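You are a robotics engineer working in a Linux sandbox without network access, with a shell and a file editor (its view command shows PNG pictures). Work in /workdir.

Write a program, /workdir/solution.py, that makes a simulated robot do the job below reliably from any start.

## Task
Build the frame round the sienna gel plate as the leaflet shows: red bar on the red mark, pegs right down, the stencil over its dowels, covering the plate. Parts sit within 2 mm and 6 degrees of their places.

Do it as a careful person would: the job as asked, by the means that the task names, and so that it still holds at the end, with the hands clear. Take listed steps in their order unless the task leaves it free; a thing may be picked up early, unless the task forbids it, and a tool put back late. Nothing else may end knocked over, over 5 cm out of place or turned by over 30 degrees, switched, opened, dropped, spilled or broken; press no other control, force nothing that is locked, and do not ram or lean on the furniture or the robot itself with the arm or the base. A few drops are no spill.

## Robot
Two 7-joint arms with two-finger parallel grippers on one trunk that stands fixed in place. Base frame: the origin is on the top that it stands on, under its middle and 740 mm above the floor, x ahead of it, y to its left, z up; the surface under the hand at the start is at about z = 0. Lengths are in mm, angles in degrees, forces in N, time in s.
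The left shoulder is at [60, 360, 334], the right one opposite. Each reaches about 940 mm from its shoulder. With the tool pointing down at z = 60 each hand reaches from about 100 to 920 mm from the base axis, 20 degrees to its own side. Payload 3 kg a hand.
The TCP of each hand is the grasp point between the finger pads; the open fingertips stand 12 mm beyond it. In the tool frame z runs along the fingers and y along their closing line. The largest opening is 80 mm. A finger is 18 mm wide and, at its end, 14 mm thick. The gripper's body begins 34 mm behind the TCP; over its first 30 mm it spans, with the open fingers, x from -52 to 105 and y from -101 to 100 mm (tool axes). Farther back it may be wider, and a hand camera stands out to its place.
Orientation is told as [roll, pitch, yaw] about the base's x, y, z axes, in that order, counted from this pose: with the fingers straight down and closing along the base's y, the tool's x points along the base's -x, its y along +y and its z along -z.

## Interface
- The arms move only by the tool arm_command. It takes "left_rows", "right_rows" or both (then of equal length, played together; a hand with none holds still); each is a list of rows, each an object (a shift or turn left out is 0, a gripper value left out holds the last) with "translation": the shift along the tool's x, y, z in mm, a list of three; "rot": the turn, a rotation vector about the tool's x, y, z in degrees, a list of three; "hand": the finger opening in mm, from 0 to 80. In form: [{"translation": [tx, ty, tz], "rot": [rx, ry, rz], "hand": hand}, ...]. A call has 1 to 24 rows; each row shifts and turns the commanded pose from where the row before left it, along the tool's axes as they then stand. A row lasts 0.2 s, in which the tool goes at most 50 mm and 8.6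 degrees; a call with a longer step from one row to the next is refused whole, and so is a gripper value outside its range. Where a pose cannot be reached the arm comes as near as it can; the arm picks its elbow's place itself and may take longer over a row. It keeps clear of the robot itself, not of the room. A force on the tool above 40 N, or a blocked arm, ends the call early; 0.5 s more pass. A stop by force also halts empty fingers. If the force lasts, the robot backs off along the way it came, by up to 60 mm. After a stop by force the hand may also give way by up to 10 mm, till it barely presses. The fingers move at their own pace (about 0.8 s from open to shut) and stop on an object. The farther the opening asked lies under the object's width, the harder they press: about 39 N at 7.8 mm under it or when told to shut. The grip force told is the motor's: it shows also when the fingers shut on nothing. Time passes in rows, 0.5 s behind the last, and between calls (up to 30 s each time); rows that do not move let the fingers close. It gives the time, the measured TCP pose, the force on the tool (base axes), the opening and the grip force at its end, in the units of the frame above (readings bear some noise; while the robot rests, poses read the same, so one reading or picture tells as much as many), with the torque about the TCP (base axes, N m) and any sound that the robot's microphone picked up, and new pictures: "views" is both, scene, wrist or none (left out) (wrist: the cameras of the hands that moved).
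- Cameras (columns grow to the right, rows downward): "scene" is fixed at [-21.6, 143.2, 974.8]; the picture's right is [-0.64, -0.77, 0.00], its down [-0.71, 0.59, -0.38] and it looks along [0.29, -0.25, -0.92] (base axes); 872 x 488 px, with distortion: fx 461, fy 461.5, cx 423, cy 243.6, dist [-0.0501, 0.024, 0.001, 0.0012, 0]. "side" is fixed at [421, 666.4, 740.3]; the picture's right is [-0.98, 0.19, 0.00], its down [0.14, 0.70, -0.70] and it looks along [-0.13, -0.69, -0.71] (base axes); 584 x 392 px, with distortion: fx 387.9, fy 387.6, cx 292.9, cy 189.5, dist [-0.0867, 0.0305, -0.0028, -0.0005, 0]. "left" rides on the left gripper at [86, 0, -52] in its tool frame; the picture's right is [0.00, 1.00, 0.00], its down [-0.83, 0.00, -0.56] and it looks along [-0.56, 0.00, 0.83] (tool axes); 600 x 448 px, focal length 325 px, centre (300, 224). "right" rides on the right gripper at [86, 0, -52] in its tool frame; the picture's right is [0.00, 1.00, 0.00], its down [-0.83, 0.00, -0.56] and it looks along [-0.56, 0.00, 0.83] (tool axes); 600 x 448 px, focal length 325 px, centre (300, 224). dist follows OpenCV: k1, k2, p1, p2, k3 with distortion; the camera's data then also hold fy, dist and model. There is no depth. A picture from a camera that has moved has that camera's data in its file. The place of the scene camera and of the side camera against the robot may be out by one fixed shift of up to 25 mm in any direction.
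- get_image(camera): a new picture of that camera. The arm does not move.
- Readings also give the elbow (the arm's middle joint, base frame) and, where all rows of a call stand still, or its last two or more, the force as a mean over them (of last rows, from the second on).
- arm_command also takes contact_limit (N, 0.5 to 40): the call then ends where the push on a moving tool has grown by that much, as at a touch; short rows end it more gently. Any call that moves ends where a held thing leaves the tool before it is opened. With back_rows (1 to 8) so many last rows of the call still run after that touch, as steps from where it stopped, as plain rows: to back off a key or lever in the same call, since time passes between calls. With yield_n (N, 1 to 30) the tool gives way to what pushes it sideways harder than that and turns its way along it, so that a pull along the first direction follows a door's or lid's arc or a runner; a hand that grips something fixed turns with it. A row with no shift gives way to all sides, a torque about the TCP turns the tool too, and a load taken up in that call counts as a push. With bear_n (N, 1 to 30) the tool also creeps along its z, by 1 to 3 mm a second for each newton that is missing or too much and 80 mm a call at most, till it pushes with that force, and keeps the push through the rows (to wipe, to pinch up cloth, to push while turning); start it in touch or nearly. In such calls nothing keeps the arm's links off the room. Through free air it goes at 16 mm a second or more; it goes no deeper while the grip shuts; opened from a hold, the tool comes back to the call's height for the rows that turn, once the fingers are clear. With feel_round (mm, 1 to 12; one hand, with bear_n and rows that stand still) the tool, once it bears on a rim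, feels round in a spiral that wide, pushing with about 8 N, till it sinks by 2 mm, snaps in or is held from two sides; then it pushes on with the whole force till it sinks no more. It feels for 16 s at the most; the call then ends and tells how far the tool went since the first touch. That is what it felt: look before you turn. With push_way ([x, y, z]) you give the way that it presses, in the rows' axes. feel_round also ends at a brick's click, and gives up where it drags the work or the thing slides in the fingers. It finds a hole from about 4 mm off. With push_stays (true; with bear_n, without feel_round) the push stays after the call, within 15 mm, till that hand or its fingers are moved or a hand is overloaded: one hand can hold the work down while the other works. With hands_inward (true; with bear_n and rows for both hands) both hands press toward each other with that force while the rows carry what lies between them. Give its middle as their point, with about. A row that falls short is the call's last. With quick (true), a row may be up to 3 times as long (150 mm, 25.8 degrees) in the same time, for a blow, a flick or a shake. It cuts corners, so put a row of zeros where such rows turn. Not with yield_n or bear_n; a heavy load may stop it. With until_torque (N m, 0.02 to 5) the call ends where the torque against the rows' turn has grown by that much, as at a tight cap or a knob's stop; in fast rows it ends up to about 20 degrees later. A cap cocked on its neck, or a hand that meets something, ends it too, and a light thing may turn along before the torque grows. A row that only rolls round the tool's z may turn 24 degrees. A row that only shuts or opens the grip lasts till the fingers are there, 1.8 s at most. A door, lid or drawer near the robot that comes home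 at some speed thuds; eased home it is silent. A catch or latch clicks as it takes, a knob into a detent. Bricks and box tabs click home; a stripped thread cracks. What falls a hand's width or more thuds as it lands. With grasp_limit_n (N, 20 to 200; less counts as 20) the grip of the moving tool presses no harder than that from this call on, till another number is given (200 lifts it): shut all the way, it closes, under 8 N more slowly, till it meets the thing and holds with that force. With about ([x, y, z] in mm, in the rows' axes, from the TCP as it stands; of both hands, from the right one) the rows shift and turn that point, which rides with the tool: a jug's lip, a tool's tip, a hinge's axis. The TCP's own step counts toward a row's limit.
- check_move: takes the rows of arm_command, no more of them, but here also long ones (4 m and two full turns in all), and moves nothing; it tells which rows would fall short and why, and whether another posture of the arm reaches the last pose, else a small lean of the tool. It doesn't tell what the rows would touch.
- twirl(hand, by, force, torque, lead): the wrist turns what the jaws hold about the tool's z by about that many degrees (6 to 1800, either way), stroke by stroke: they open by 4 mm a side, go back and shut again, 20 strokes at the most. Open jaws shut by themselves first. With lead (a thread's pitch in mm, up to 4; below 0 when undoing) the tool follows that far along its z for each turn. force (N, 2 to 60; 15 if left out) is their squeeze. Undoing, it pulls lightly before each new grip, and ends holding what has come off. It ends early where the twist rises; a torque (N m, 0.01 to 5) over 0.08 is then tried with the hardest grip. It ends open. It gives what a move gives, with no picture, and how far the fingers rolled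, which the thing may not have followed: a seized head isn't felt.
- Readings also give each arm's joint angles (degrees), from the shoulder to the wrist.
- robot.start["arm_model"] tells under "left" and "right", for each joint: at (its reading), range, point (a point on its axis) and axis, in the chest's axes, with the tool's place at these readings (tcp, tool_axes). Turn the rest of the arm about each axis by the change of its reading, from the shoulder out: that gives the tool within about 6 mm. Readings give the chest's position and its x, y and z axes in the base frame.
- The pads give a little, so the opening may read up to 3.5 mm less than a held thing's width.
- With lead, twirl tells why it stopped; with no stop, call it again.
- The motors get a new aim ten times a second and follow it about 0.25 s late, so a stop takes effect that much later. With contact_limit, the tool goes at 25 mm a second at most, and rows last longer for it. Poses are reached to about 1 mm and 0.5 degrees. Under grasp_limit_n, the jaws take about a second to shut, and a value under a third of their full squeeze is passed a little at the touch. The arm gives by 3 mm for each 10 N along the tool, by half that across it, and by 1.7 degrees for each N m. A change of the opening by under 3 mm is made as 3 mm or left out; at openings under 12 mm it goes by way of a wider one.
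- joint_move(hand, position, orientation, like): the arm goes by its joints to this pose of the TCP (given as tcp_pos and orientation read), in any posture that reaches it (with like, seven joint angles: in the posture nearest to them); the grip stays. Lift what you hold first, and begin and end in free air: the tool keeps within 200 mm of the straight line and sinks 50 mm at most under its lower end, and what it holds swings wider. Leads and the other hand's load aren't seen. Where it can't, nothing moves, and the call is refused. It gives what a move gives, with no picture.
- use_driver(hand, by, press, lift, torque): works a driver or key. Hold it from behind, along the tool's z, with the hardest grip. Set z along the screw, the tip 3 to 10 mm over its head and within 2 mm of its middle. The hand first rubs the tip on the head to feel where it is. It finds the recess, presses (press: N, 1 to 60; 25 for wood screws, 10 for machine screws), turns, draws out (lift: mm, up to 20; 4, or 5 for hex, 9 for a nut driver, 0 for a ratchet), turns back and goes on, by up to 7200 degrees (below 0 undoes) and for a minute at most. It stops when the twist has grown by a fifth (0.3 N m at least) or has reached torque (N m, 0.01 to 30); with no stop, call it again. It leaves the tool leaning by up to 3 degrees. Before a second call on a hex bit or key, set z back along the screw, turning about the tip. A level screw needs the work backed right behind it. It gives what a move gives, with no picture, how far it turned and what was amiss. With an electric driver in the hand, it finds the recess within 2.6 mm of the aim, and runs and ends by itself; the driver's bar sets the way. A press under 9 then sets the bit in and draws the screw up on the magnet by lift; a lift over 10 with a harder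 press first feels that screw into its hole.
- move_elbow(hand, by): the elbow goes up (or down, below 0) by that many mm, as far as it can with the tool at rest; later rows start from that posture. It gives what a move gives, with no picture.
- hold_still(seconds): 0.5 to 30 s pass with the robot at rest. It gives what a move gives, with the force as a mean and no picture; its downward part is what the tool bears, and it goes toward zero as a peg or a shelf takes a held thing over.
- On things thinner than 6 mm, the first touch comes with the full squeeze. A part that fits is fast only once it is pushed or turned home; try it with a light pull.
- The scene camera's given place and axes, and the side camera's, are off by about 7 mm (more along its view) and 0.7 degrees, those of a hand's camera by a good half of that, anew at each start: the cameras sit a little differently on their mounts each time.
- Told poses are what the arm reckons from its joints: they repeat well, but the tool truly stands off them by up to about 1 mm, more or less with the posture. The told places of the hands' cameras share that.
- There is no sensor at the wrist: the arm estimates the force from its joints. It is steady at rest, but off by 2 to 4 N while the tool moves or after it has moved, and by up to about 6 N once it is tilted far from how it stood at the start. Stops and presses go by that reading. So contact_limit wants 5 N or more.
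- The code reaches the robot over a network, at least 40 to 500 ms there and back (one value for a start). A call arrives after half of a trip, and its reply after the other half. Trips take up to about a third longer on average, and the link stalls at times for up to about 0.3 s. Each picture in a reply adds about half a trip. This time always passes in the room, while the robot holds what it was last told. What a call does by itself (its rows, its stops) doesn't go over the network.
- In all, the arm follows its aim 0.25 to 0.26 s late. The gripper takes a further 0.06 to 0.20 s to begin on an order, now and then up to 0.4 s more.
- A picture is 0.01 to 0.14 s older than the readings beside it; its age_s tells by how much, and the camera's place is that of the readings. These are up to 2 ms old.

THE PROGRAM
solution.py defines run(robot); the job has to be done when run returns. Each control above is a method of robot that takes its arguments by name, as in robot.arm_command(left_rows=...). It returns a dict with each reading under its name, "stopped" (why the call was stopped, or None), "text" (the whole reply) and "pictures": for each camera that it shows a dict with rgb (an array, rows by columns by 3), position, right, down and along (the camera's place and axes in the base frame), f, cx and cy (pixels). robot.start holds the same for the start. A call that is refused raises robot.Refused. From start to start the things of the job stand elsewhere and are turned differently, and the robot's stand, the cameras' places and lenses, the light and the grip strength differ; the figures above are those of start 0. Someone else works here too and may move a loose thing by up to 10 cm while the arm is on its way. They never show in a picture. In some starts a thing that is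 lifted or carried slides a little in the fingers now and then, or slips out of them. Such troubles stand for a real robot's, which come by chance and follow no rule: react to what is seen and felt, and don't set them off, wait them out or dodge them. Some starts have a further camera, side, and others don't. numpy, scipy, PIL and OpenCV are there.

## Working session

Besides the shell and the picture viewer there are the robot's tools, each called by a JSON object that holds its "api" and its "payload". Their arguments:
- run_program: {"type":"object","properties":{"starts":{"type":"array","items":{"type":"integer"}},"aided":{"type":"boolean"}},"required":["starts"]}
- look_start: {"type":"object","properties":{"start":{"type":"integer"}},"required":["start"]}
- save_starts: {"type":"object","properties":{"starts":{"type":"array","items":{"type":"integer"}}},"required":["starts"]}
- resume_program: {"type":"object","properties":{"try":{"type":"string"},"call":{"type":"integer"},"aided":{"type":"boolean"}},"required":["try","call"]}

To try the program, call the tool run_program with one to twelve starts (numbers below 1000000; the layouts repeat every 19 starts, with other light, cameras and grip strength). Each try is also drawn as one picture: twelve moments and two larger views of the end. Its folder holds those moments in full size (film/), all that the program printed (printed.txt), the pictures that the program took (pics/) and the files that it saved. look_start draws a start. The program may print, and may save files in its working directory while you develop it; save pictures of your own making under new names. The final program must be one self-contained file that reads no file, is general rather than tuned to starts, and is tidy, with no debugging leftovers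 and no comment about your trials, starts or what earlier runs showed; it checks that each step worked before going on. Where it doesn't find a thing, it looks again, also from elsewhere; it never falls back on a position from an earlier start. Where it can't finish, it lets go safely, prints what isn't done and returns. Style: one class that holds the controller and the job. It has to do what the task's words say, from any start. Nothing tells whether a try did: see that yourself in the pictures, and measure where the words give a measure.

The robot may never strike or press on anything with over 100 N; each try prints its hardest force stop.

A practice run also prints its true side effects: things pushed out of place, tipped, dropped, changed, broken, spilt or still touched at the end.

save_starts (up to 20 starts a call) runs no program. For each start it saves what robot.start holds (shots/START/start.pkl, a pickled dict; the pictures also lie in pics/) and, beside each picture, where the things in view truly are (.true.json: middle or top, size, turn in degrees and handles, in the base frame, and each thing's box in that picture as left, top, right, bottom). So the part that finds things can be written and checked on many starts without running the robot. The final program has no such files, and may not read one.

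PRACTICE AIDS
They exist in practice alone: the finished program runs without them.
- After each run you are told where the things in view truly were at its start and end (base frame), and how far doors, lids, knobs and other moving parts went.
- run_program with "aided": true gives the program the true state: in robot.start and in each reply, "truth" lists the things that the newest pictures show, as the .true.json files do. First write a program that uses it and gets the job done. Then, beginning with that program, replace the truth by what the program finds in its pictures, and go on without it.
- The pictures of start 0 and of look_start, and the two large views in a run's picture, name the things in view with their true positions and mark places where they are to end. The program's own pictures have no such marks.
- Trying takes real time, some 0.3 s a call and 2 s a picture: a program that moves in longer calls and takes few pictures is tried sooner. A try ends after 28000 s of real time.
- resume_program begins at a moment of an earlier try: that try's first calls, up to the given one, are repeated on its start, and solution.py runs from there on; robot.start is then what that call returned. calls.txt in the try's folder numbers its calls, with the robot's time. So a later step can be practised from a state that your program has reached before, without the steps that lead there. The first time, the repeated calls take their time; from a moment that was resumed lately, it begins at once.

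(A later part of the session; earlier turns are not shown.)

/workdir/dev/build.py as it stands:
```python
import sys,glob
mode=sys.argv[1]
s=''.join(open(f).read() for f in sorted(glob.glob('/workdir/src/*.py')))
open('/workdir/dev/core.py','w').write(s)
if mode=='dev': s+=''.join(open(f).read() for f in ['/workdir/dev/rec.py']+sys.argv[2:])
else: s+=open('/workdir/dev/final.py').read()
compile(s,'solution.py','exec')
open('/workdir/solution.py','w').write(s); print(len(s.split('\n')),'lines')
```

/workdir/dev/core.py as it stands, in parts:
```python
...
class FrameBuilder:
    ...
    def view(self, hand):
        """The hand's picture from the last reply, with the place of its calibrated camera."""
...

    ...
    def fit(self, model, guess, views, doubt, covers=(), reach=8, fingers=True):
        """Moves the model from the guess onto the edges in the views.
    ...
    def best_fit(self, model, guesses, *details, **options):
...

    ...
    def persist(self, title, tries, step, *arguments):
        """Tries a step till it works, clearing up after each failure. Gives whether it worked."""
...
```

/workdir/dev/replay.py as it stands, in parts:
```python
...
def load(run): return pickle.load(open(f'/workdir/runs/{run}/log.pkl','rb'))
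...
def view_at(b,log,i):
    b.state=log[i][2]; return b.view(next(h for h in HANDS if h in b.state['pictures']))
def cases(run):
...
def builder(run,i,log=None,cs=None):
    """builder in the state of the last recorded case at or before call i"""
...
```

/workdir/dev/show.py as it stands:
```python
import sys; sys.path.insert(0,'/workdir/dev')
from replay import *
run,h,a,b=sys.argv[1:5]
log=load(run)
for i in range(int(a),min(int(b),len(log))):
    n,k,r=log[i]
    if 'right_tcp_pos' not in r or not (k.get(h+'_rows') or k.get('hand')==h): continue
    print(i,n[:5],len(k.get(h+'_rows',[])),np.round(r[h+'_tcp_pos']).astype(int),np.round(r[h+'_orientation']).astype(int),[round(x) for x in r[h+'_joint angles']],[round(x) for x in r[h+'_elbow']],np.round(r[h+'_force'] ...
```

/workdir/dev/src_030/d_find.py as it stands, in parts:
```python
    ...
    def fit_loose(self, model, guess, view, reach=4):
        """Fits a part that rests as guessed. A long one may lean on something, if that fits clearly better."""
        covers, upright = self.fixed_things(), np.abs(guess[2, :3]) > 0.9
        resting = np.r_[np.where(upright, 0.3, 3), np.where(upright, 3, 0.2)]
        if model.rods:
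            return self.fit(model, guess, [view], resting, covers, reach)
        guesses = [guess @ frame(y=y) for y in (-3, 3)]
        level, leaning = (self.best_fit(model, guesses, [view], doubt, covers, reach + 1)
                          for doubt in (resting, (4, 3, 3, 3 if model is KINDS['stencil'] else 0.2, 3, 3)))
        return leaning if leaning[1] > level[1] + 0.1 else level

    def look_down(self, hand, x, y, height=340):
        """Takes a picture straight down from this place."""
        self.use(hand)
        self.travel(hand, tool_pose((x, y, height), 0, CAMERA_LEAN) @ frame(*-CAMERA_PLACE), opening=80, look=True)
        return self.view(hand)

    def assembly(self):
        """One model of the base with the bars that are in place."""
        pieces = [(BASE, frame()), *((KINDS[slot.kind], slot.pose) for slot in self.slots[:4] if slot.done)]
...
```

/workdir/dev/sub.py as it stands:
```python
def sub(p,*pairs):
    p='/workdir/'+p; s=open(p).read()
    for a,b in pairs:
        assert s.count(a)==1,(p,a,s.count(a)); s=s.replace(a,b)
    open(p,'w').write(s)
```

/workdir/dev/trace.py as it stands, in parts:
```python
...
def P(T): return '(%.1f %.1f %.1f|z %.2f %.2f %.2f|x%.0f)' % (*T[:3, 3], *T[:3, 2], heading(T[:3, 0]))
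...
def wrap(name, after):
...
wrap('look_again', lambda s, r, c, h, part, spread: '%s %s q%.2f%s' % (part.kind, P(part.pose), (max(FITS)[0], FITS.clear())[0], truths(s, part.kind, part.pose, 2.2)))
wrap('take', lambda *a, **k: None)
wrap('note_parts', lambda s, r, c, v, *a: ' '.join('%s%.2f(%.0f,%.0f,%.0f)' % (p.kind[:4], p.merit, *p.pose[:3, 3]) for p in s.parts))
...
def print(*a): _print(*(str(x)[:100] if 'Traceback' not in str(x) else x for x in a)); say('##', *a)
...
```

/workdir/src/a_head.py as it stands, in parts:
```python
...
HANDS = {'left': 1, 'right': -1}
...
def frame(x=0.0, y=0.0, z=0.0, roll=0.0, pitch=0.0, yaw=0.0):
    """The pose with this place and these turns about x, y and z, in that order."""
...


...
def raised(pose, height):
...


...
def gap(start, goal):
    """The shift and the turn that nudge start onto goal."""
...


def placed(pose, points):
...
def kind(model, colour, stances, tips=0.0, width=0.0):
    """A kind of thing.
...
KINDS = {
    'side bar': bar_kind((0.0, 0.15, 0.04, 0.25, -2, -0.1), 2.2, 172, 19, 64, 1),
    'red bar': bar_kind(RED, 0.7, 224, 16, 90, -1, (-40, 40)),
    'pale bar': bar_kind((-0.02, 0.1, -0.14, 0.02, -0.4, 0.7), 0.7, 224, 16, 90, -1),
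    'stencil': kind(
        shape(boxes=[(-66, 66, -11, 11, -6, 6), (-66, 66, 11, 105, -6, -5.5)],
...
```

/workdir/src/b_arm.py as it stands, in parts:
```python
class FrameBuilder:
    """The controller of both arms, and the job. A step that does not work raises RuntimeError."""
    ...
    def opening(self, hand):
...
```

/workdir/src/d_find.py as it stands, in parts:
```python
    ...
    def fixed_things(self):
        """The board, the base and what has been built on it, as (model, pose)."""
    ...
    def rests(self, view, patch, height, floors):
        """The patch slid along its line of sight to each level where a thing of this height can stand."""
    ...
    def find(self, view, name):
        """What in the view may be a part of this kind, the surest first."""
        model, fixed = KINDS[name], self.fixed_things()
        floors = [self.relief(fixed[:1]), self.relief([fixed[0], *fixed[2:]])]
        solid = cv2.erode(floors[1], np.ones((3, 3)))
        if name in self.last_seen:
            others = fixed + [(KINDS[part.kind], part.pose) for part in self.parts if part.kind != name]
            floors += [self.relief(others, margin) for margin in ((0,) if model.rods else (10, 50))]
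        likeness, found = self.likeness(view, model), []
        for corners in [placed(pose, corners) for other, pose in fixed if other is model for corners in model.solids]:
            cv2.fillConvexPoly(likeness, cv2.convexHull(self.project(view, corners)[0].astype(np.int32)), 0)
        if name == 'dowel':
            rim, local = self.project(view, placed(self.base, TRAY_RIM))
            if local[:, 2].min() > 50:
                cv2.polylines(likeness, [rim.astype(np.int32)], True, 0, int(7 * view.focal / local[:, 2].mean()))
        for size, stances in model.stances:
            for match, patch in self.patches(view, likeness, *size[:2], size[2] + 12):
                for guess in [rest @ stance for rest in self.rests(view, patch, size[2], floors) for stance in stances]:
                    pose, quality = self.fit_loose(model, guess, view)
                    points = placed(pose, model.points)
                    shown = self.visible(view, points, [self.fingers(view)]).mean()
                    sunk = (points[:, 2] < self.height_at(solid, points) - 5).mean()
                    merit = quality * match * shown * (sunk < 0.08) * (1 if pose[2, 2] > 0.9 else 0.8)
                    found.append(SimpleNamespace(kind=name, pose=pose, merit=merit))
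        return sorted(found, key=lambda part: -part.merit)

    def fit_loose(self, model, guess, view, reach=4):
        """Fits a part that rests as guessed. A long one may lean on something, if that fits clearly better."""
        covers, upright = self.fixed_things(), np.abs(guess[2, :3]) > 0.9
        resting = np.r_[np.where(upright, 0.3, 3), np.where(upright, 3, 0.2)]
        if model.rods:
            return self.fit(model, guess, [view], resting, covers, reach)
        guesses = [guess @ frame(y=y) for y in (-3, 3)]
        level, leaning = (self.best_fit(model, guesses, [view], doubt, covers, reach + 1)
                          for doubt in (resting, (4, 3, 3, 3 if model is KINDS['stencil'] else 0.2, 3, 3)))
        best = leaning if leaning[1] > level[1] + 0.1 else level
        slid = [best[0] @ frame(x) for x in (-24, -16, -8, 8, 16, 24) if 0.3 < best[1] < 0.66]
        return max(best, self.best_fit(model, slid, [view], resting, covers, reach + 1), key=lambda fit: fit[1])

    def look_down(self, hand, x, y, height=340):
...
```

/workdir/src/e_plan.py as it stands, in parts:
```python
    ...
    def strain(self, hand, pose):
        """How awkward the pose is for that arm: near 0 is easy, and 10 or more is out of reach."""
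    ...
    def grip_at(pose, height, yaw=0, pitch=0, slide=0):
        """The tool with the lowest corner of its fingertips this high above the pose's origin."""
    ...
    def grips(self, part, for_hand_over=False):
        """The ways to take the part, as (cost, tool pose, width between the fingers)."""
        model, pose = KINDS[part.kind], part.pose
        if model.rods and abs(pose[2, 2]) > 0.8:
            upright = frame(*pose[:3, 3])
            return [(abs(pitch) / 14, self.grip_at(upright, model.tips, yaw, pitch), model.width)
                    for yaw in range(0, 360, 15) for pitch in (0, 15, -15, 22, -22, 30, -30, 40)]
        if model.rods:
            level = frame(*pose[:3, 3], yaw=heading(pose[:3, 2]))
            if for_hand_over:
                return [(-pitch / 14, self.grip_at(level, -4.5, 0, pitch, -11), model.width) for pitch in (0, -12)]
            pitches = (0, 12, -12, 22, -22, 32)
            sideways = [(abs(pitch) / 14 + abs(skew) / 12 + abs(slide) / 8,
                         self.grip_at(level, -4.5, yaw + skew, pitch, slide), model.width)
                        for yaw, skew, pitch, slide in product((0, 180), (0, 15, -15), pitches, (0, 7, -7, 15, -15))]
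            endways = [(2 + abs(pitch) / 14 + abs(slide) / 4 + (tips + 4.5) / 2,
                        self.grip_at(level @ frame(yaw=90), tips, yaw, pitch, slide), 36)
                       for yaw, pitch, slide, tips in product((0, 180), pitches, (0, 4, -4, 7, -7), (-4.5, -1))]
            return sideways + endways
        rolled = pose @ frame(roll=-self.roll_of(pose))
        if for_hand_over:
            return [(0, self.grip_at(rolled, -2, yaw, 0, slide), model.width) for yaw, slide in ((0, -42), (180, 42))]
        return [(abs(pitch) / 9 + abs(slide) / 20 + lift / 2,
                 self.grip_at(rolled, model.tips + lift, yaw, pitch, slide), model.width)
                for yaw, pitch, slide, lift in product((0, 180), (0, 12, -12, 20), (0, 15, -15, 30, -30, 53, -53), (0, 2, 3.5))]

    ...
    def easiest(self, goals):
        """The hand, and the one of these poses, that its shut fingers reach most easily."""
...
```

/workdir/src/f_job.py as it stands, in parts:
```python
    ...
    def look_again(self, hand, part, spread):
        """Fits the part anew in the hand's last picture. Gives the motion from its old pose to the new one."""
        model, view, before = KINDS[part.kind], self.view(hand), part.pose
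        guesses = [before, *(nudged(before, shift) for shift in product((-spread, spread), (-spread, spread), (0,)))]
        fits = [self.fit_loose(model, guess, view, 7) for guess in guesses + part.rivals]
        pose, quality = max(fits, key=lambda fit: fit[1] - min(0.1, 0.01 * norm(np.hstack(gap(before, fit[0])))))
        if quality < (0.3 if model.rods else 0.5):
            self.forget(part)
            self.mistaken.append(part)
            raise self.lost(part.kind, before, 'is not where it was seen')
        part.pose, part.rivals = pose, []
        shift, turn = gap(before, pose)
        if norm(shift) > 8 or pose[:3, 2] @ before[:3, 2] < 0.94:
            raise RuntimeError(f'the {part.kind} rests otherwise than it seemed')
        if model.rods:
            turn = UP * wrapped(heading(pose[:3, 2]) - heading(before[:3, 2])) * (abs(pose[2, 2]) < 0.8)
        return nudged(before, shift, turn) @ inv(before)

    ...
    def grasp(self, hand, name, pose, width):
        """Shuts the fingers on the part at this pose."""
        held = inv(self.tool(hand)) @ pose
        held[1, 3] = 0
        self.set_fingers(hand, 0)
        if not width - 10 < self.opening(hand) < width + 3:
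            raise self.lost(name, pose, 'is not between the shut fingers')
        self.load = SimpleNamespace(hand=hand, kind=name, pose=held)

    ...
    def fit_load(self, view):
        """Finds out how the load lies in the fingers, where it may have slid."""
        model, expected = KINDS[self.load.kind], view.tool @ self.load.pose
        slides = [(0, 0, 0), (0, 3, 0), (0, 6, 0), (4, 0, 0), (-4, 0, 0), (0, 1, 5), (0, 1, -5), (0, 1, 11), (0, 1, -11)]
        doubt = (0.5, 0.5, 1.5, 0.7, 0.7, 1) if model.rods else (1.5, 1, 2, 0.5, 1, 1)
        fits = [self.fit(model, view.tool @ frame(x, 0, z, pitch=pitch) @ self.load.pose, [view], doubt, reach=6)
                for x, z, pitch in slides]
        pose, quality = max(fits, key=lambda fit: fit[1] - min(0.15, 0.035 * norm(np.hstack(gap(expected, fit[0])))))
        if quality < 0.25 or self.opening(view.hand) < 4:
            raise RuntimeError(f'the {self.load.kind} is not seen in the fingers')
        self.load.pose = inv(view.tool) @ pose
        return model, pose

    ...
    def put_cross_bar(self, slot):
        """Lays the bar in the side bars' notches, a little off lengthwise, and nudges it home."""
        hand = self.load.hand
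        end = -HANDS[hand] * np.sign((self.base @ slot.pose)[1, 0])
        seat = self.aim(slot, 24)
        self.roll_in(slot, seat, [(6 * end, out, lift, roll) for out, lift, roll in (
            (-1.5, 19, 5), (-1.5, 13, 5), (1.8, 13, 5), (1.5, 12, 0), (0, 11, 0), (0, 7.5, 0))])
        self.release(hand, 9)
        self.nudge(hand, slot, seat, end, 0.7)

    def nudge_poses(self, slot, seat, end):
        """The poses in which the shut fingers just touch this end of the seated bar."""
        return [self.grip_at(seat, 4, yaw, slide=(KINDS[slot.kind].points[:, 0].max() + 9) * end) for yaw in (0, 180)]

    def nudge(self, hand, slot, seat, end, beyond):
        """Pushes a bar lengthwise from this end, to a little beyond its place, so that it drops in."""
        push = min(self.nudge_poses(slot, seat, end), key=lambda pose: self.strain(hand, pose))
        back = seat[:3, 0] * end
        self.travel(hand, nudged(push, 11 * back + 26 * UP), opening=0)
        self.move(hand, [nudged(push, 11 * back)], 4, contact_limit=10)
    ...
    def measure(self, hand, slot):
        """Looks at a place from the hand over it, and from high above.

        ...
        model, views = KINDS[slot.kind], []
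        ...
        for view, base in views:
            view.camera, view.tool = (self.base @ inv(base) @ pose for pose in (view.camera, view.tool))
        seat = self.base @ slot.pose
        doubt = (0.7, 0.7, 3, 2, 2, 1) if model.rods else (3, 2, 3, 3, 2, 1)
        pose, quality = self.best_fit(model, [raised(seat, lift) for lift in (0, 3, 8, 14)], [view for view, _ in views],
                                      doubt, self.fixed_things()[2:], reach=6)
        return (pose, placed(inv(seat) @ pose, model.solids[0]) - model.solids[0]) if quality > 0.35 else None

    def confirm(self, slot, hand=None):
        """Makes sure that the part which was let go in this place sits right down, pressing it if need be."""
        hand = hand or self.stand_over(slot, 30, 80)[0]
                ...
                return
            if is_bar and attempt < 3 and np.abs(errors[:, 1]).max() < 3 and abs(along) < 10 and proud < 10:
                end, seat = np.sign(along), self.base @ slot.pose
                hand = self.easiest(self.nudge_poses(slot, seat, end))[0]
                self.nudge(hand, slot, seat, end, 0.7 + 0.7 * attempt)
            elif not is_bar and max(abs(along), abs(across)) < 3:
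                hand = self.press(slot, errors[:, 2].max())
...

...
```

View /tmp/m.png

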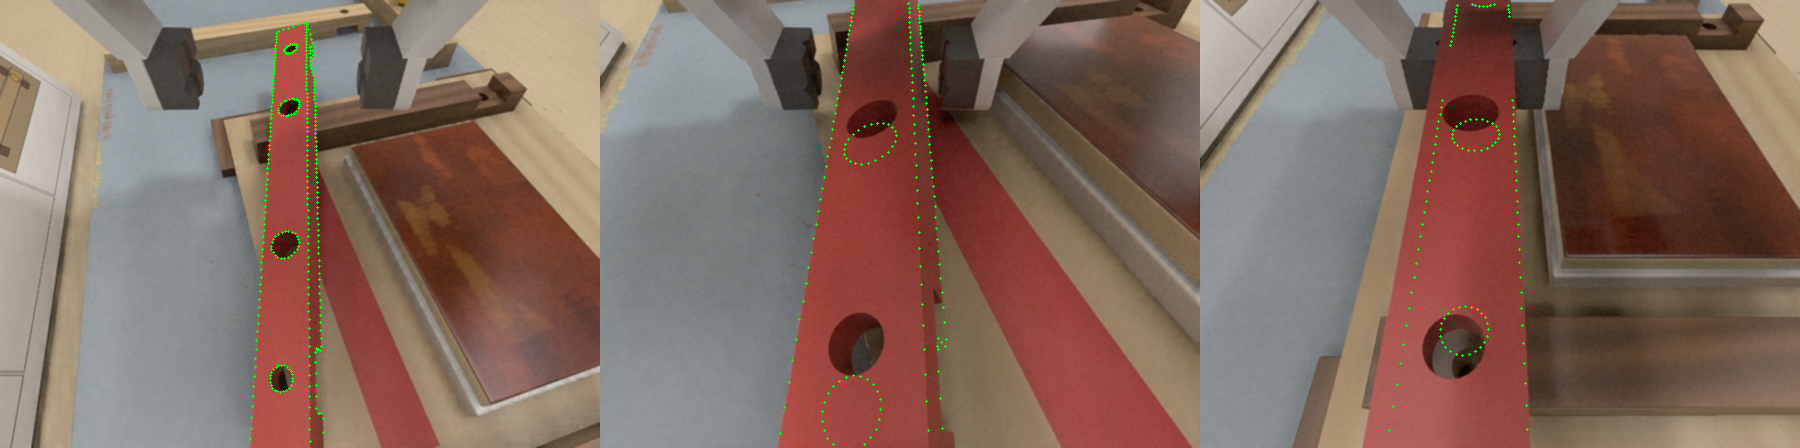

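```bash
cd /workdir && cat > /tmp/e2.py <<'EOF'
import sys; sys.path.insert(0,'/workdir/dev')
from sub import sub
sub('src/d_find.py',
('''        best = leaning if leaning[1] > level[1] + 0.1 else level
        slid = [best[0] @ frame(x) for x in (-24, -16, -8, 8, 16, 24) if 0.3 < best[1] < 0.66]
        return max(best, self.best_fit(model, slid, [view], resting, covers, reach + 1), key=lambda fit: fit[1])
''','''        return leaning if leaning[1] > level[1] + 0.1 else level

    def refit_widely(self, model, pose, quality, view):
        """Gives a middling fit of a long part a second chance: it may lie farther along, or tipped on an edge."""
        if model.rods or not 0.3 < quality < 0.66:
            return pose, quality
        guesses = [raised(pose, abs(roll) / 4) @ frame(x, roll=roll) for x in (-20, -10, 0, 10, 20) for roll in (0, 18, -18)]
        found = self.best_fit(model, guesses, [view], (4, 3, 3, 2, 3, 3), self.fixed_things(), 7)
        return found if found[1] > max(quality + 0.12, 0.6) else (pose, quality)
'''),
('''                for guess in [rest @ stance for rest in self.rests(view, patch, size[2], floors) for stance in stances]:
                    pose, quality = self.fit_loose(model, guess, view)
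                    points = placed(pose, model.points)
''','''                fits = [self.fit_loose(model, rest @ stance, view)
                        for rest in self.rests(view, patch, size[2], floors) for stance in stances]
                if fits and name in self.last_seen:
                    fits.append(self.refit_widely(model, *max(fits, key=lambda fit: fit[1]), view))
                for pose, quality in fits:
                    points = placed(pose, model.points)
'''))
sub('src/e_plan.py',
('''            sideways = [(abs(pitch) / 14 + abs(skew) / 12 + abs(slide) / 8,
                         self.grip_at(level, -4.5, yaw + skew, pitch, slide), model.width)
                        for yaw, skew, pitch, slide in product((0, 180), (0, 15, -15), pitches, (0, 7, -7, 15, -15))]
            endways = [(2 + abs(pitch) / 14 + abs(slide) / 4 + (tips + 4.5) / 2,
                        self.grip_at(level @ frame(yaw=90), tips, yaw, pitch, slide), 36)
                       for yaw, pitch, slide, tips in product((0, 180), pitches, (0, 4, -4, 7, -7), (-4.5, -1))]
            return sideways + endways
''','''            sideways = [(abs(pitch) / 14 + abs(skew) / 14 + abs(slide) / 8 + (tips + 4.5) / 2,
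                         self.grip_at(level, tips, yaw + skew, pitch, slide), model.width + abs(skew) / 4)
                        for yaw, skew, pitch, slide, tips in product(
                            (0, 180), (0, 20, -20, 40, -40), pitches, (0, 7, -7, 14, -14), (-4.5, -1))]
            endways = [(2 + abs(pitch) / 14 + abs(slide) / 4 + (tips + 4.5) / 2,
                        self.grip_at(level @ frame(yaw=90), tips, yaw, pitch, slide), 36)
                       for yaw, pitch, slide, tips in product((0, 180), pitches, (0, 4, -4, 7, -7), (-4.5, -1, 3))]
            return sideways + endways
'''))
sub('src/f_job.py',
('''        pose, quality = max(fits, key=lambda fit: fit[1] - min(0.1, 0.01 * norm(np.hstack(gap(before, fit[0])))))
        if quality < (0.3''','''        best = max(fits, key=lambda fit: fit[1] - min(0.1, 0.01 * norm(np.hstack(gap(before, fit[0])))))
        pose, quality = self.refit_widely(model, *best, view)
        if quality < (0.3'''),
('if not width - 10 < self.opening(hand) < width + 3:','if not 4 < self.opening(hand) < width + 3:'),
('''        slides = [(0, 0, 0), (0, 3, 0), (0, 6, 0), (4, 0, 0), (-4, 0, 0), (0, 1, 5), (0, 1, -5), (0, 1, 11), (0, 1, -11)]
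        doubt = (0.5, 0.5, 1.5, 0.7, 0.7, 1) if model.rods else (1.5, 1, 2, 0.5, 1, 1)
        fits = [self.fit(model, view.tool @ frame(x, 0, z, pitch=pitch) @ self.load.pose, [view], doubt, reach=6)
                for x, z, pitch in slides]
        pose, quality = max(fits, key=lambda fit: fit[1] - min(0.15, 0.035 * norm(np.hstack(gap(expected, fit[0])))))
''','''        near = [(0, 0, 0), (0, 3, 0), (0, 6, 0), (4, 0, 0), (-4, 0, 0), (0, 1, 5), (0, 1, -5), (0, 1, 11), (0, 1, -11)]
        doubt, fits = (0.5, 0.5, 1.5, 0.7, 0.7, 1) if model.rods else (1.5, 1, 2, 0.5, 1, 1), []
        for slides in (near, product((0, 5, -5, 10, -10), (-10, -5, 0, 4), (0,))):
            fits += [self.fit(model, view.tool @ frame(x, 0, z, pitch=pitch) @ self.load.pose, [view], doubt, reach=6)
                     for x, z, pitch in slides]
            pose, quality = max(fits, key=lambda fit: fit[1] - min(0.15, 0.035 * norm(np.hstack(gap(expected, fit[0])))))
            if quality > 0.45:
                break
'''),
('''        self.nudge(hand, slot, seat, end, 0.7)

    def nudge_poses(self, slot, seat, end):
        """The poses in which the shut fingers just touch this end of the seated bar."""
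        return [self.grip_at(seat, 4, yaw, slide=(KINDS[slot.kind].points[:, 0].max() + 9) * end) for yaw in (0, 180)]

    def nudge(self, hand, slot, seat, end, beyond):
        """Pushes a bar lengthwise from this end, to a little beyond its place, so that it drops in."""
        push = min(self.nudge_poses(slot, seat, end), key=lambda pose: self.strain(hand, pose))
        back = seat[:3, 0] * end
''','''        self.nudge(hand, slot, seat, 90 - 90 * end, 0.7)

    def nudge_poses(self, slot, seat, side):
        """The poses of the shut fingers at this side of the seated bar: 0 and 180 are its ends.

        At a long side they stand just higher than the bar, to catch only one that rides up."""
        distance, height = (7, 10) if side % 180 else (KINDS[slot.kind].points[:, 0].max(), 4)
        return [self.grip_at(seat @ frame(yaw=side), height, yaw, slide=distance + 9) for yaw in (0, 180)]

    def nudge(self, hand, slot, seat, side, beyond):
        """Pushes a bar from this side to a little beyond its place, so that it drops in."""
        push = min(self.nudge_poses(slot, seat, side), key=lambda pose: self.strain(hand, pose))
        back = (seat @ frame(yaw=side))[:3, 0]
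'''),
('''        pose, quality = self.best_fit(model, [raised(seat, lift) for lift in (0, 3, 8, 14)], [view for view, _ in views],
                                      doubt, self.fixed_things()[2:], reach=6)
''','''        guesses = [seat @ frame(z=lift) for lift in (0, 3, 8, 14)]
        guesses += [seat @ frame(z=4, roll=roll) for roll in (22, -22) if slot.kind.endswith('bar')]
        pose, quality = self.best_fit(model, guesses, [view for view, _ in views], doubt, self.fixed_things()[2:], reach=6)
'''),
('''            if is_bar and attempt < 3 and np.abs(errors[:, 1]).max() < 3 and abs(along) < 10 and proud < 10:
                end, seat = np.sign(along), self.base @ slot.pose
                hand = self.easiest(self.nudge_poses(slot, seat, end))[0]
                self.nudge(hand, slot, seat, end, 0.7 + 0.7 * attempt)
''','''            seat = self.base @ slot.pose
            lean = seat[:3, 1] @ pose[:3, 2]
            rides_up = slot.kind != 'side bar' and abs(lean) > 0.15 and proud < 7
            if is_bar and attempt < 3 and (rides_up or np.abs(errors[:, 1]).max() < 3 and abs(along) < 10 and proud < 10):
                side = -90 * np.sign(lean) if rides_up else 90 - 90 * np.sign(along)
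                hand = self.easiest(self.nudge_poses(slot, seat, side))[0]
                self.nudge(hand, slot, seat, side, 0.7 + 0.7 * attempt)
'''))
sub('dev/trace.py',("wrap('take',","wrap('refit_widely', lambda s, r, c, m, p, q, v: c == 'look_again' and r[1] > q and 'q%.2f->%.2f %s !!' % (q, r[1], P(r[0])))\nwrap('nudge', lambda s, r, c, h, slot, seat, side, b: c == 'confirm' and '%s %s side %d !!' % (h, slot.kind, side))\nwrap('take',"))
EOF
python /tmp/e2.py && python dev/build.py dev dev/trace.py && cat > /tmp/t1.py <<'EOF'
import sys; sys.path.insert(0,'/workdir/dev')
from replay import *
import time
for run,i0,rng,name in (('031_start19',77,(80,85,88,93),'side bar'),('032_start19',125,range(126,134),'red bar')):
    log=load(run); cs=cases(run); b=builder(run,i0,log,cs); b.last_seen[name]=0
    for i in rng:
        if log[i][2].get('pictures'):
            v=view_at(b,log,i); t=time.time(); f=b.find(v,name)
            print(i,'%.1fs'%(time.time()-t),[(round(float(p.merit),2),np.round(p.pose[:3,3]).tolist(),round(float(p.pose[2,2]),2)) for p in f[:3]])
b=builder(run,143,log,cs); v=view_at(b,log,143); print(b.fit_load(v)[1][:3,3])
EOF
python /tmp/t1.py; grep -n "" runs/032_start19/calls.txt | sed -n 150,162p | cut -c1-120
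```

```text
1377 lines
80 10.8s [(0.28, [360.0, -49.0, 50.0], 1.0), (0.28, [360.0, -49.0, 50.0], 1.0), (0.27, [308.0, -102.0, 34.0], 1.0)]
85 3.7s [(0.35, [352.0, -48.0, 49.0], -0.01), (0.32, [359.0, -48.0, 51.0], 1.0), (0.28, [357.0, -48.0, 47.0], -0.0)]
88 3.7s [(0.2, [301.0, -47.0, 50.0], 1.0), (0.17, [302.0, -47.0, 50.0], -1.0), (0.17, [304.0, -53.0, 47.0], 0.0)]
93 7.4s [(0.63, [351.0, -48.0, 49.0], 1.0), (0.37, [362.0, -49.0, 49.0], 1.0), (0.34, [362.0, -49.0, 50.0], 1.0)]
130 4.3s [(0.43, [395.0, -48.0, 32.0], 1.0), (0.4, [392.0, -50.0, 37.0], -0.0), (0.4, [392.0, -50.0, 37.0], -0.0)]
[382.94  13.91  67.09]
150:150 392.5 s arm_command
151:151 395.1 s arm_command
152:152 396.6 s arm_command
153:153 398.9 s arm_command
154:154 402.3 s arm_command
155:155 404.7 s arm_command
156:156 406.7 s arm_command
157:157 410.5 s arm_command
158:158 412.3 s arm_command
159:159 414.4 s arm_command
160:160 417.7 s joint_move
161:161 418.1 s check_move
162:162 424.4 s arm_command
```

```bash
cd /workdir && cat > /tmp/e3.py <<'EOF'
import sys; sys.path.insert(0,'/workdir/dev')
from sub import sub
sub('src/d_find.py',
('''                if fits and name in self.last_seen:
                    fits.append(self.refit_widely(model, *max(fits, key=lambda fit: fit[1]), view))
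''','''                if name in self.last_seen:
                    fits = [self.refit_widely(model, *fit, view) for fit in sorted(fits, key=lambda fit: -fit[1])[:4]]
'''),
('''        guesses = [raised(pose, abs(roll) / 4) @ frame(x, roll=roll) for x in (-20, -10, 0, 10, 20) for roll in (0, 18, -18)]
        found = self.best_fit(model, guesses, [view], (4, 3, 3, 2, 3, 3), self.fixed_things(), 7)
        return found if found[1] > max(quality + 0.12, 0.6) else (pose, quality)
''','''        slid = [pose @ frame(x) for x in (-24, -16, -8, 8, 16, 24)]
        tipped = [raised(pose, 5) @ frame(x, roll=roll) for x in (-8, 0, 8) for roll in (18, -18)]
        fits = [self.best_fit(model, guesses, [view], doubt, self.fixed_things(), 6)
                for guesses, doubt in ((slid, (3, 3, 0.5, 0.2, 0.5, 3)), (tipped, (4, 3, 3, 3, 3, 3)))]
        return max((pose, quality), *(fit for fit, least in zip(fits, (0.5, 0.7)) if fit[1] > least),
                   (pose, quality), key=lambda fit: fit[1])
'''))
EOF
python /tmp/e3.py && python dev/build.py dev dev/trace.py && python /tmp/t1.py
```

```text
1380 lines
80 14.3s [(0.48, [352.0, -48.0, 50.0], 1.0), (0.27, [308.0, -102.0, 34.0], 1.0), (0.26, [354.0, -49.0, 50.0], -1.0)]
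85 5.9s [(0.35, [351.0, -48.0, 49.0], -0.0), (0.35, [351.0, -48.0, 48.0], -0.0), (0.27, [315.0, -101.0, 32.0], -0.0)]
88 4.7s [(0.21, [351.0, -47.0, 53.0], 0.0), (0.21, [351.0, -47.0, 54.0], 0.0), (0.18, [351.0, -47.0, 53.0], -0.0)]
93 8.4s [(0.63, [351.0, -48.0, 49.0], 1.0), (0.62, [351.0, -48.0, 49.0], 1.0), (0.15, [330.0, -114.0, 55.0], -0.0)]
130 6.7s [(0.42, [394.0, -44.0, 39.0], -0.01), (0.41, [394.0, -41.0, 49.0], -0.01), (0.16, [385.0, -10.0, 53.0], -0.0)]
[382.94  13.91  67.09]
```

```bash
cd /workdir && cat > /tmp/e4.py <<'EOF'
import sys; sys.path.insert(0,'/workdir/dev')
from sub import sub
sub('src/d_find.py',
('''                fits = [self.fit_loose(model, rest @ stance, view)
                        for rest in self.rests(view, patch, size[2], floors) for stance in stances]
                if name in self.last_seen:
                    fits = [self.refit_widely(model, *fit, view) for fit in sorted(fits, key=lambda fit: -fit[1])[:4]]
                for pose, quality in fits:
                    points = placed(pose, model.points)
''','''                for guess in [rest @ stance for rest in self.rests(view, patch, size[2], floors) for stance in stances]:
                    pose, quality = self.fit_loose(model, guess, view)
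                    if name in self.last_seen and quality * match > 0.16:
                        pose, quality = self.refit_widely(model, pose, quality, view)
                    points = placed(pose, model.points)
'''),
('''        return max((pose, quality), *(fit for fit, least in zip(fits, (0.5, 0.7)) if fit[1] > least),
                   (pose, quality), key=lambda fit: fit[1])
''','''        better = [fit for fit, least in zip(fits, (0.5, 0.7)) if fit[1] > least]
        return max([(pose, quality), *better], key=lambda fit: fit[1])
'''))
EOF
python /tmp/e4.py && python dev/build.py dev dev/trace.py && python /tmp/t1.py
```

```text
1379 lines
80 17.7s [(0.48, [352.0, -48.0, 50.0], 1.0), (0.48, [352.0, -48.0, 50.0], 1.0), (0.35, [319.0, -103.0, 42.0], -0.27)]
85 10.3s [(0.54, [352.0, -48.0, 49.0], 1.0), (0.53, [352.0, -48.0, 50.0], 1.0), (0.53, [351.0, -48.0, 48.0], 1.0)]
88 8.6s [(0.31, [351.0, -48.0, 50.0], 1.0), (0.3, [352.0, -48.0, 49.0], 1.0), (0.21, [351.0, -47.0, 53.0], 0.0)]
93 8.5s [(0.63, [351.0, -48.0, 49.0], 1.0), (0.62, [351.0, -48.0, 49.0], 1.0), (0.32, [351.0, -48.0, 49.0], -0.0)]
130 8.2s [(0.7, [393.0, -41.0, 41.0], 0.95), (0.42, [394.0, -44.0, 39.0], -0.01), (0.41, [394.0, -41.0, 49.0], -0.01)]
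[382.94  13.91  67.09]
```

```bash
cd /workdir && cat dev/rec.py && cat > dev/mkresume.py <<'EOF'
"""dev/mkresume.py RUN CALL [NSLOTS] [python statements]: writes dev/resume.py with the builder's state at that call"""
import sys,base64; sys.path.insert(0,'/workdir/dev')
from replay import *
run,i=sys.argv[1],int(sys.argv[2]); log=load(run); b=builder(run,i,log)
v={k:x for k,x in vars(b).items() if k not in ('robot','state')}
j={h+'_joint angles':log[0][2][h+'_joint angles'] for h in HANDS}
print([(s.kind,s.filled,s.done) for s in b.slots if s.filled], b.load and b.load.kind, [(p.kind,p.pose[:3,3].round()) for p in b.parts])
open('/workdir/dev/resume.py','w').write(f'''
import base64
def dev_main(robot):
    b = FrameBuilder(robot); v, j = pickle.loads(base64.b64decode({base64.b64encode(pickle.dumps((v,j)))!r}))
    vars(b).update(v); b.state = robot.start; robot.start = {{**robot.start, **j}}
    {sys.argv[4] if len(sys.argv)>4 else 'pass'}
    try:
        for slot in [s for s in b.slots if not s.done][:{sys.argv[3] if len(sys.argv)>3 else 11}]:
            b.tried = []
            if not b.persist(slot.kind, 5, b.install, slot): break
    finally: pickle.dump(CASES, open('cases.pkl', 'wb'))
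''')
EOF
python dev/mkresume.py 032_start19 158 1 && python dev/build.py dev dev/trace.py dev/resume.py
```

```text
import pickle, traceback, time
class Recorder:
    def __init__(s, robot):
        s.r = robot; s.start = robot.start; s.Refused = robot.Refused; s.log = [('start', {}, robot.start)]
    def __getattr__(s, name):
        def call(**kw):
            out = getattr(s.r, name)(**kw)
            s.log.append((name, kw, out))
            if out.get('stopped'): say('## [stop]', len(s.log) - 1, out['stopped'][:110])
            return out
        return call
def run(robot):
    np.set_printoptions(precision=2, suppress=True, linewidth=150)
    rec = Recorder(robot); t = time.process_time()
    try: dev_main(rec)
    except Exception: print(traceback.format_exc())
    finally:
        pickle.dump(rec.log, open('log.pkl', 'wb')); print('cpu %.0f s' % (time.process_time() - t))
[('side bar', True, np.True_), ('side bar', True, np.True_), ('red bar', True, False)] None [('pale bar', array([ 385., -226.,   20.])), ('stencil', array([378., 270.,  19.])), ('peg', array([ 245., -166.,   30.])), ('peg', array([ 246., -316.,   30.])), ('peg', array([ 249., -266.,   29.])), ('peg', array([ 246., -216.,   30.])), ('dowel', array([232., 156.,  30.])), ('dowel', array([245., 258.,  30.]))]
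1390 lines
```

{"api": "resume_program", "payload": {"try": "runs/032_start19", "call": 158, "aided": true}}

```text
start 19: the program ran to its end; ended at 559 s after 52 calls; force stops 0; side effects: none; picture: runs/033_start19/film.png
truly, at the start (base frame, mm): dark side bar middle [385.0, 183.0, 22.0], turned -88.0 degrees; dark side bar middle [385.0, -167.0, 22.0], turned -92.0 degrees; pale front bar middle [385.0, -227.0, 20.0], turned 1.0 degrees; red back bar middle [385.0, -287.0, 20.0], turned -1.0 degrees; yellow peg middle [245.0, -167.0, 30.0], turned -90.0 degrees; yellow peg middle [245.0, -217.0, 30.0], turned -90.0 degrees; yellow peg middle [245.0, -267.0, 30.0], turned -90.0 degrees; yellow peg middle [245.0, -317.0, 30.0], turned -90.0 degrees; register dowel middle [232.0, 155.0, 30.0], turned 81.0 degrees; register dowel middle [245.0, 258.0, 30.0], turned -90.0 degrees; framed pebble stencil middle [351.0, 309.0, 19.0], turned -145.0 degrees; frame leaflet middle [620.0, 8.0, 133.0], turned -90.0 degrees; gel plate base middle [320.0, 8.0, 26.0], turned -90.0 degrees; frame project board middle [355.0, 8.0, 16.0], turned -90.0 degrees; spotted cloth middle [332.0, 521.0, 15.0], its own corners [[468.0, 591.0, 1.0], [253.0, 601.0, 1.0], [205.0, 443.0, 1.0], [448.0, 453.0, 2.0]], 38% lying open
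truly, at the end (base frame, mm): dark side bar middle [319.0, 98.0, 31.0], turned -90.0 degrees; dark side bar middle [319.0, -82.0, 31.0], turned -90.0 degrees; pale front bar middle [385.0, -227.0, 20.0], turned 1.0 degrees; red back bar middle [385.0, 9.0, 36.0], turned 90.0 degrees; yellow peg middle [245.0, -167.0, 30.0], turned -90.0 degrees; yellow peg middle [245.0, -217.0, 30.0], turned -90.0 degrees; yellow peg middle [245.0, -267.0, 30.0], turned -90.0 degrees; yellow peg middle [245.0, -317.0, 30.0], turned -90.0 degrees; register dowel middle [232.0, 155.0, 30.0], turned 81.0 degrees; register dowel middle [245.0, 258.0, 30.0], turned -90.0 degrees; framed pebble stencil middle [351.0, 309.0, 19.0], turned -145.0 degrees; gel plate base middle [320.0, 8.0, 26.0], turned -90.0 degrees; frame project board middle [355.0, 8.0, 16.0], turned -90.0 degrees; frame leaflet middle [620.0, 8.0, 133.0], turned -90.0 degrees; spotted cloth middle [332.0, 521.0, 15.0], its own corners [[468.0, 591.0, 1.0], [253.0, 601.0, 1.0], [205.0, 443.0, 1.0], [448.0, 453.0, 2.0]], 38% lying open
red bar: the red bar does not sit right down
red bar: no hand can take the red bar
red bar: no hand can take the red bar
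red bar: the red bar rests otherwise than it seemed
red bar: no hand can take the red bar
cpu 20 s
```

```bash
cd /workdir && grep -v note_parts runs/033_start19/trace.txt | cut -c1-200 | head -14; python dev/show.py 033_start19 left 0 30 | cut -c1-130 | head -14; python dev/show.py 033_start19 right 0 30 | cut -c1-130 | head -14
```

```text
   6  428s measure: red bar err mean [0.5 -2.2 4.4] max 9.8 base [320.5 8.4 24.3] ERR[-0.3 0.1 0.2] t28/28 !!
  15  451s nudge: right red bar side -90 !!
  19  462s measure: red bar err mean [0.3 -0.0 3.8] max 8.4 base [319.4 8.8 24.4] ERR[0.0 0.3 0.5] t24/24 !!
  26  481s nudge: right red bar side -90 !!
  30  492s measure: red bar err mean [0.2 0.1 3.7] max 8.2 base [319.8 8.6 24.2] ERR[0.4 0.1 0.3] t24/24 !!
  37  510s nudge: right red bar side -90 !!
  41  521s measure: red bar err mean [0.3 0.0 3.8] max 8.3 base [319.2 8.3 24.3] ERR[-0.2 -0.1 0.4] t24/24 !!
## red bar: the red bar does not sit right down
  41  521s recover: done
  41  521s plan: red bar (384.8 8.9 36.4|z -0.41 -0.00 0.91|x90) -> none !!
  41  521s plan: red bar (384.8 8.9 36.4|z -0.41 -0.00 0.91|x90) -> none !!
## red bar: no hand can take the red bar
  41  521s recover: done
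  44  527s plan: red bar (385.0 9.1 35.7|z -0.40 -0.00 0.92|x90) -> none !!
2 arm_c 19 [384   9 120] [  1   0 -90] [30, 11, 16, 142, -8, 28, -37] [168, 270, 629] [0 0 1] 
3 arm_c 1 [385   8  83] [  0   0 -90] [34, 17, 12, 141, -8, 22, -37] [191, 251, 613] [0 0 1] 
4 arm_c 5 [385   8 117] [  0   0 -90] [33, 12, 14, 142, -5, 27, -39] [168, 267, 628] [ 0  0 -1] 
5 arm_c 19 [378   8 159] [ 0 34  0] [33, 17, 7, 122, 20, 69, 28] [197, 258, 612] [2 0 0] 
6 arm_c 4 [378   9 158] [ 0 34  0] [33, 17, 7, 123, 21, 68, 29] [196, 258, 613] [2 1 0] 
7 arm_c 3 [378   9 230] [ 0 34  0] [32, 10, 8, 121, 20, 77, 31] [167, 279, 632] [1 1 0] 
8 joint 0 [480 500 329] [ 0  0 20] [-13, -18, -6, 138, -2, 60, 3] [40, 364, 660] [ 1 -1  1] 
10 arm_c 24 [ 426 -104  170] [  0   0 134] [36, -1, -1, 147, 0, 33, -99] [124, -315, 651] [-1  0 -1] 
11 arm_c 7 [411   9 120] [   0    0 -180] [42, 14, 4, 136, -2, 30, -132] [174, -249, 620] [ 0  0 -1] 
12 arm_c 1 [412   9  81] [  0   0 180] [42, 20, 4, 135, -3, 24, -132] [195, -232, 603] [ 0 -2  0] 
13 arm_c 7 [412   9  54] [   0    0 -180] [42, 24, 4, 134, -4, 22, -131] [209, -219, 588] [1 3 1] 
14 arm_c 12 [401   9  56] [   0    0 -180] [42, 23, 4, 136, -4, 21, -130] [204, -220, 592] [6 2 2] 
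15 arm_c 7 [403   9  87] [   0    0 -180] [41, 19, 5, 136, -4, 25, -130] [189, -237, 607] [1 1 0] 
16 arm_c 5 [403   9 123] [   0    0 -180] [41, 14, 6, 137, -3, 30, -131] [171, -253, 622] [-1 -1 -1] 
17 arm_c 24 [379   9 156] [ 1 32  8] [56, 20, -14, 119, 24, 72, 20] [178, -220, 605] [ 1  1 -3] 
18 arm_c 1 [378   8 159] [ 0 34  0] [56, 19, -15, 120, 28, 71, 24] [178, -225, 607] [ 2  2 -2] 
19 arm_c 4 [378   8 158] [ 0 34  0] [56, 19, -15, 120, 27, 72, 25] [178, -224, 606] [ 1  1 -2] 
21 arm_c 24 [409   9 121] [  0   2 173] [41, 14, 6, 137, -6, 29, -121] [173, -252, 621] [-1  0 -1] 
22 arm_c 1 [411   9 119] [   0    0 -180] [38, 15, 8, 136, -4, 29, -131] [178, -253, 619] [ 1  1 -1] 
23 arm_c 1 [410   9  81] [   0    0 -180] [41, 20, 5, 135, -4, 25, -131] [195, -232, 603] [1 0 0] 
24 arm_c 7 [410   8  55] [   0    0 -180] [42, 24, 4, 135, -5, 21, -130] [208, -220, 589] [ 2  1 -2] 
```

```bash
cd /workdir && cp src/f_job.py /tmp/f_job_side.py && cat > /tmp/e5.py <<'EOF'
import sys; sys.path.insert(0,'/workdir/dev')
from sub import sub
sub('src/f_job.py',
('''        self.nudge(hand, slot, seat, 90 - 90 * end, 0.7)

    def nudge_poses(self, slot, seat, side):
        """The poses of the shut fingers at this side of the seated bar: 0 and 180 are its ends.

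        At a long side they stand just higher than the bar, to catch only one that rides up."""
        distance, height = (7, 10) if side % 180 else (KINDS[slot.kind].points[:, 0].max(), 4)
        return [self.grip_at(seat @ frame(yaw=side), height, yaw, slide=distance + 9) for yaw in (0, 180)]

    def nudge(self, hand, slot, seat, side, beyond):
        """Pushes a bar from this side to a little beyond its place, so that it drops in."""
        push = min(self.nudge_poses(slot, seat, side), key=lambda pose: self.strain(hand, pose))
        back = (seat @ frame(yaw=side))[:3, 0]
''','''        self.nudge(hand, slot, seat, end, 0.7)

    def nudge_poses(self, slot, seat, end):
        """The poses in which the shut fingers just touch this end of the seated bar."""
        return [self.grip_at(seat, 4, yaw, slide=(KINDS[slot.kind].points[:, 0].max() + 9) * end) for yaw in (0, 180)]

    def nudge(self, hand, slot, seat, end, beyond):
        """Pushes a bar lengthwise from this end, to a little beyond its place, so that it drops in."""
        push = min(self.nudge_poses(slot, seat, end), key=lambda pose: self.strain(hand, pose))
        back = seat[:3, 0] * end
'''),
('''            seat = self.base @ slot.pose
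            lean = seat[:3, 1] @ pose[:3, 2]
            rides_up = slot.kind != 'side bar' and abs(lean) > 0.15 and proud < 7
            if is_bar and attempt < 3 and (rides_up or np.abs(errors[:, 1]).max() < 3 and abs(along) < 10 and proud < 10):
                side = -90 * np.sign(lean) if rides_up else 90 - 90 * np.sign(along)
                hand = self.easiest(self.nudge_poses(slot, seat, side))[0]
                self.nudge(hand, slot, seat, side, 0.7 + 0.7 * attempt)
            elif not is_bar and max(abs(along), abs(across)) < 3:
''','''            seat = self.base @ slot.pose
            wedged = is_bar and abs(seat[:3, 1] @ pose[:3, 2]) > 0.25 and proud < 7
            if is_bar and not wedged and attempt < 3 and np.abs(errors[:, 1]).max() < 3 and abs(along) < 10 and proud < 10:
                hand = self.easiest(self.nudge_poses(slot, seat, np.sign(along)))[0]
                self.nudge(hand, slot, seat, np.sign(along), 0.7 + 0.7 * attempt)
            elif wedged or not is_bar and max(abs(along), abs(across)) < 3:
'''))
EOF
python /tmp/e5.py; sed -i 's/slot.kind, 5, b.install/slot.kind, TRIES, b.install/; s/^import base64$/import base64; TRIES = 4/' dev/mkresume.py; python dev/mkresume.py 032_start19 158 1 "global TRIES; TRIES = 1" >/dev/null && python dev/build.py dev dev/trace.py dev/resume.py
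```

```text
1385 lines
```

{"api": "resume_program", "payload": {"try": "runs/032_start19", "call": 158, "aided": true}}

```text
start 19: the program ran to its end; ended at 612 s after 94 calls; force stops 2, the hardest at 41 N; side effects: none; picture: runs/034_start19/film.png
truly, at the start (base frame, mm): dark side bar middle [385.0, 183.0, 22.0], turned -88.0 degrees; dark side bar middle [385.0, -167.0, 22.0], turned -92.0 degrees; pale front bar middle [385.0, -227.0, 20.0], turned 1.0 degrees; red back bar middle [385.0, -287.0, 20.0], turned -1.0 degrees; yellow peg middle [245.0, -167.0, 30.0], turned -90.0 degrees; yellow peg middle [245.0, -217.0, 30.0], turned -90.0 degrees; yellow peg middle [245.0, -267.0, 30.0], turned -90.0 degrees; yellow peg middle [245.0, -317.0, 30.0], turned -90.0 degrees; register dowel middle [232.0, 155.0, 30.0], turned 81.0 degrees; register dowel middle [245.0, 258.0, 30.0], turned -90.0 degrees; framed pebble stencil middle [351.0, 309.0, 19.0], turned -145.0 degrees; frame leaflet middle [620.0, 8.0, 133.0], turned -90.0 degrees; gel plate base middle [320.0, 8.0, 26.0], turned -90.0 degrees; frame project board middle [355.0, 8.0, 16.0], turned -90.0 degrees; spotted cloth middle [332.0, 521.0, 15.0], its own corners [[468.0, 591.0, 1.0], [253.0, 601.0, 1.0], [205.0, 443.0, 1.0], [448.0, 453.0, 2.0]], 38% lying open
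truly, at the end (base frame, mm): dark side bar middle [320.0, 98.0, 31.0], turned -90.0 degrees; dark side bar middle [320.0, -82.0, 31.0], turned -90.0 degrees; pale front bar middle [385.0, -227.0, 20.0], turned 1.0 degrees; red back bar middle [386.0, 8.0, 36.0], turned 90.0 degrees; yellow peg middle [245.0, -167.0, 30.0], turned -90.0 degrees; yellow peg middle [245.0, -217.0, 30.0], turned -90.0 degrees; yellow peg middle [245.0, -267.0, 30.0], turned -90.0 degrees; yellow peg middle [245.0, -317.0, 30.0], turned -90.0 degrees; register dowel middle [232.0, 155.0, 30.0], turned 81.0 degrees; register dowel middle [245.0, 258.0, 30.0], turned -90.0 degrees; framed pebble stencil middle [352.0, 308.0, 19.0], turned -145.0 degrees; frame project board middle [355.0, 8.0, 16.0], turned -90.0 degrees; gel plate base middle [321.0, 7.0, 26.0], turned -90.0 degrees; frame leaflet middle [620.0, 8.0, 133.0], turned -90.0 degrees; teal t-shirt middle [329.0, -496.0, 32.0], its own corners (two of the hem, then the upper outer ends) [[241.0, -504.0, 2.0], [314.0, -491.0, 1.0], [374.0, -594.0, 1.0], [270.0, -420.0, 1.0]], the middle of its top edge [416.0, -519.0, 2.0], 21% lying open
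red bar: the red bar does not sit right down
cpu 2 s
```

```bash
cd /workdir && grep -v note_parts runs/034_start19/trace.txt | cut -c1-200 | head -14
```

```text
   6  428s measure: red bar err mean [0.7 -0.1 5.5] max 6.6 base [320.5 8.6 24.3] ERR[-4.4 0.5 0.8] t1/28 !! !!
  14  450s nudge: right red bar side 1 !!
  17  459s measure: red bar err mean [-0.3 -1.9 3.9] max 9.3 base [319.8 8.6 24.4] ERR[-0.5 0.7 0.7] t27/27 !!
## [stop] 35 stopped in row 3 (left hand): the force on the tool passed its limit at 41 N (the readings are from after the 
  43  509s push_down: short 5.1 off [-0.3 -0.7 5.2] !!
  47  520s measure: red bar err mean [0.1 -0.1 4.0] max 8.8 base [320.8 7.6 24.3] ERR[-0.4 -0.3 0.7] t24/24 !!
  64  552s push_down: short 6.7 off [-1.2 -0.5 15.5] !!
  68  563s measure: red bar err mean [-0.4 0.1 4.3] max 8.6 base [321.2 7.7 24.2] ERR[0.5 0.2 0.8] t22/22 !!
## [stop] 82 stopped in row 4 (left hand): the force on the tool passed its limit at 41 N (the readings are from after the 
  91  607s push_down: short 4.6 off [0.0 0.1 5.2] !!
## red bar: the red bar does not sit right down
  94  612s recover: done
## cpu 2 s
```

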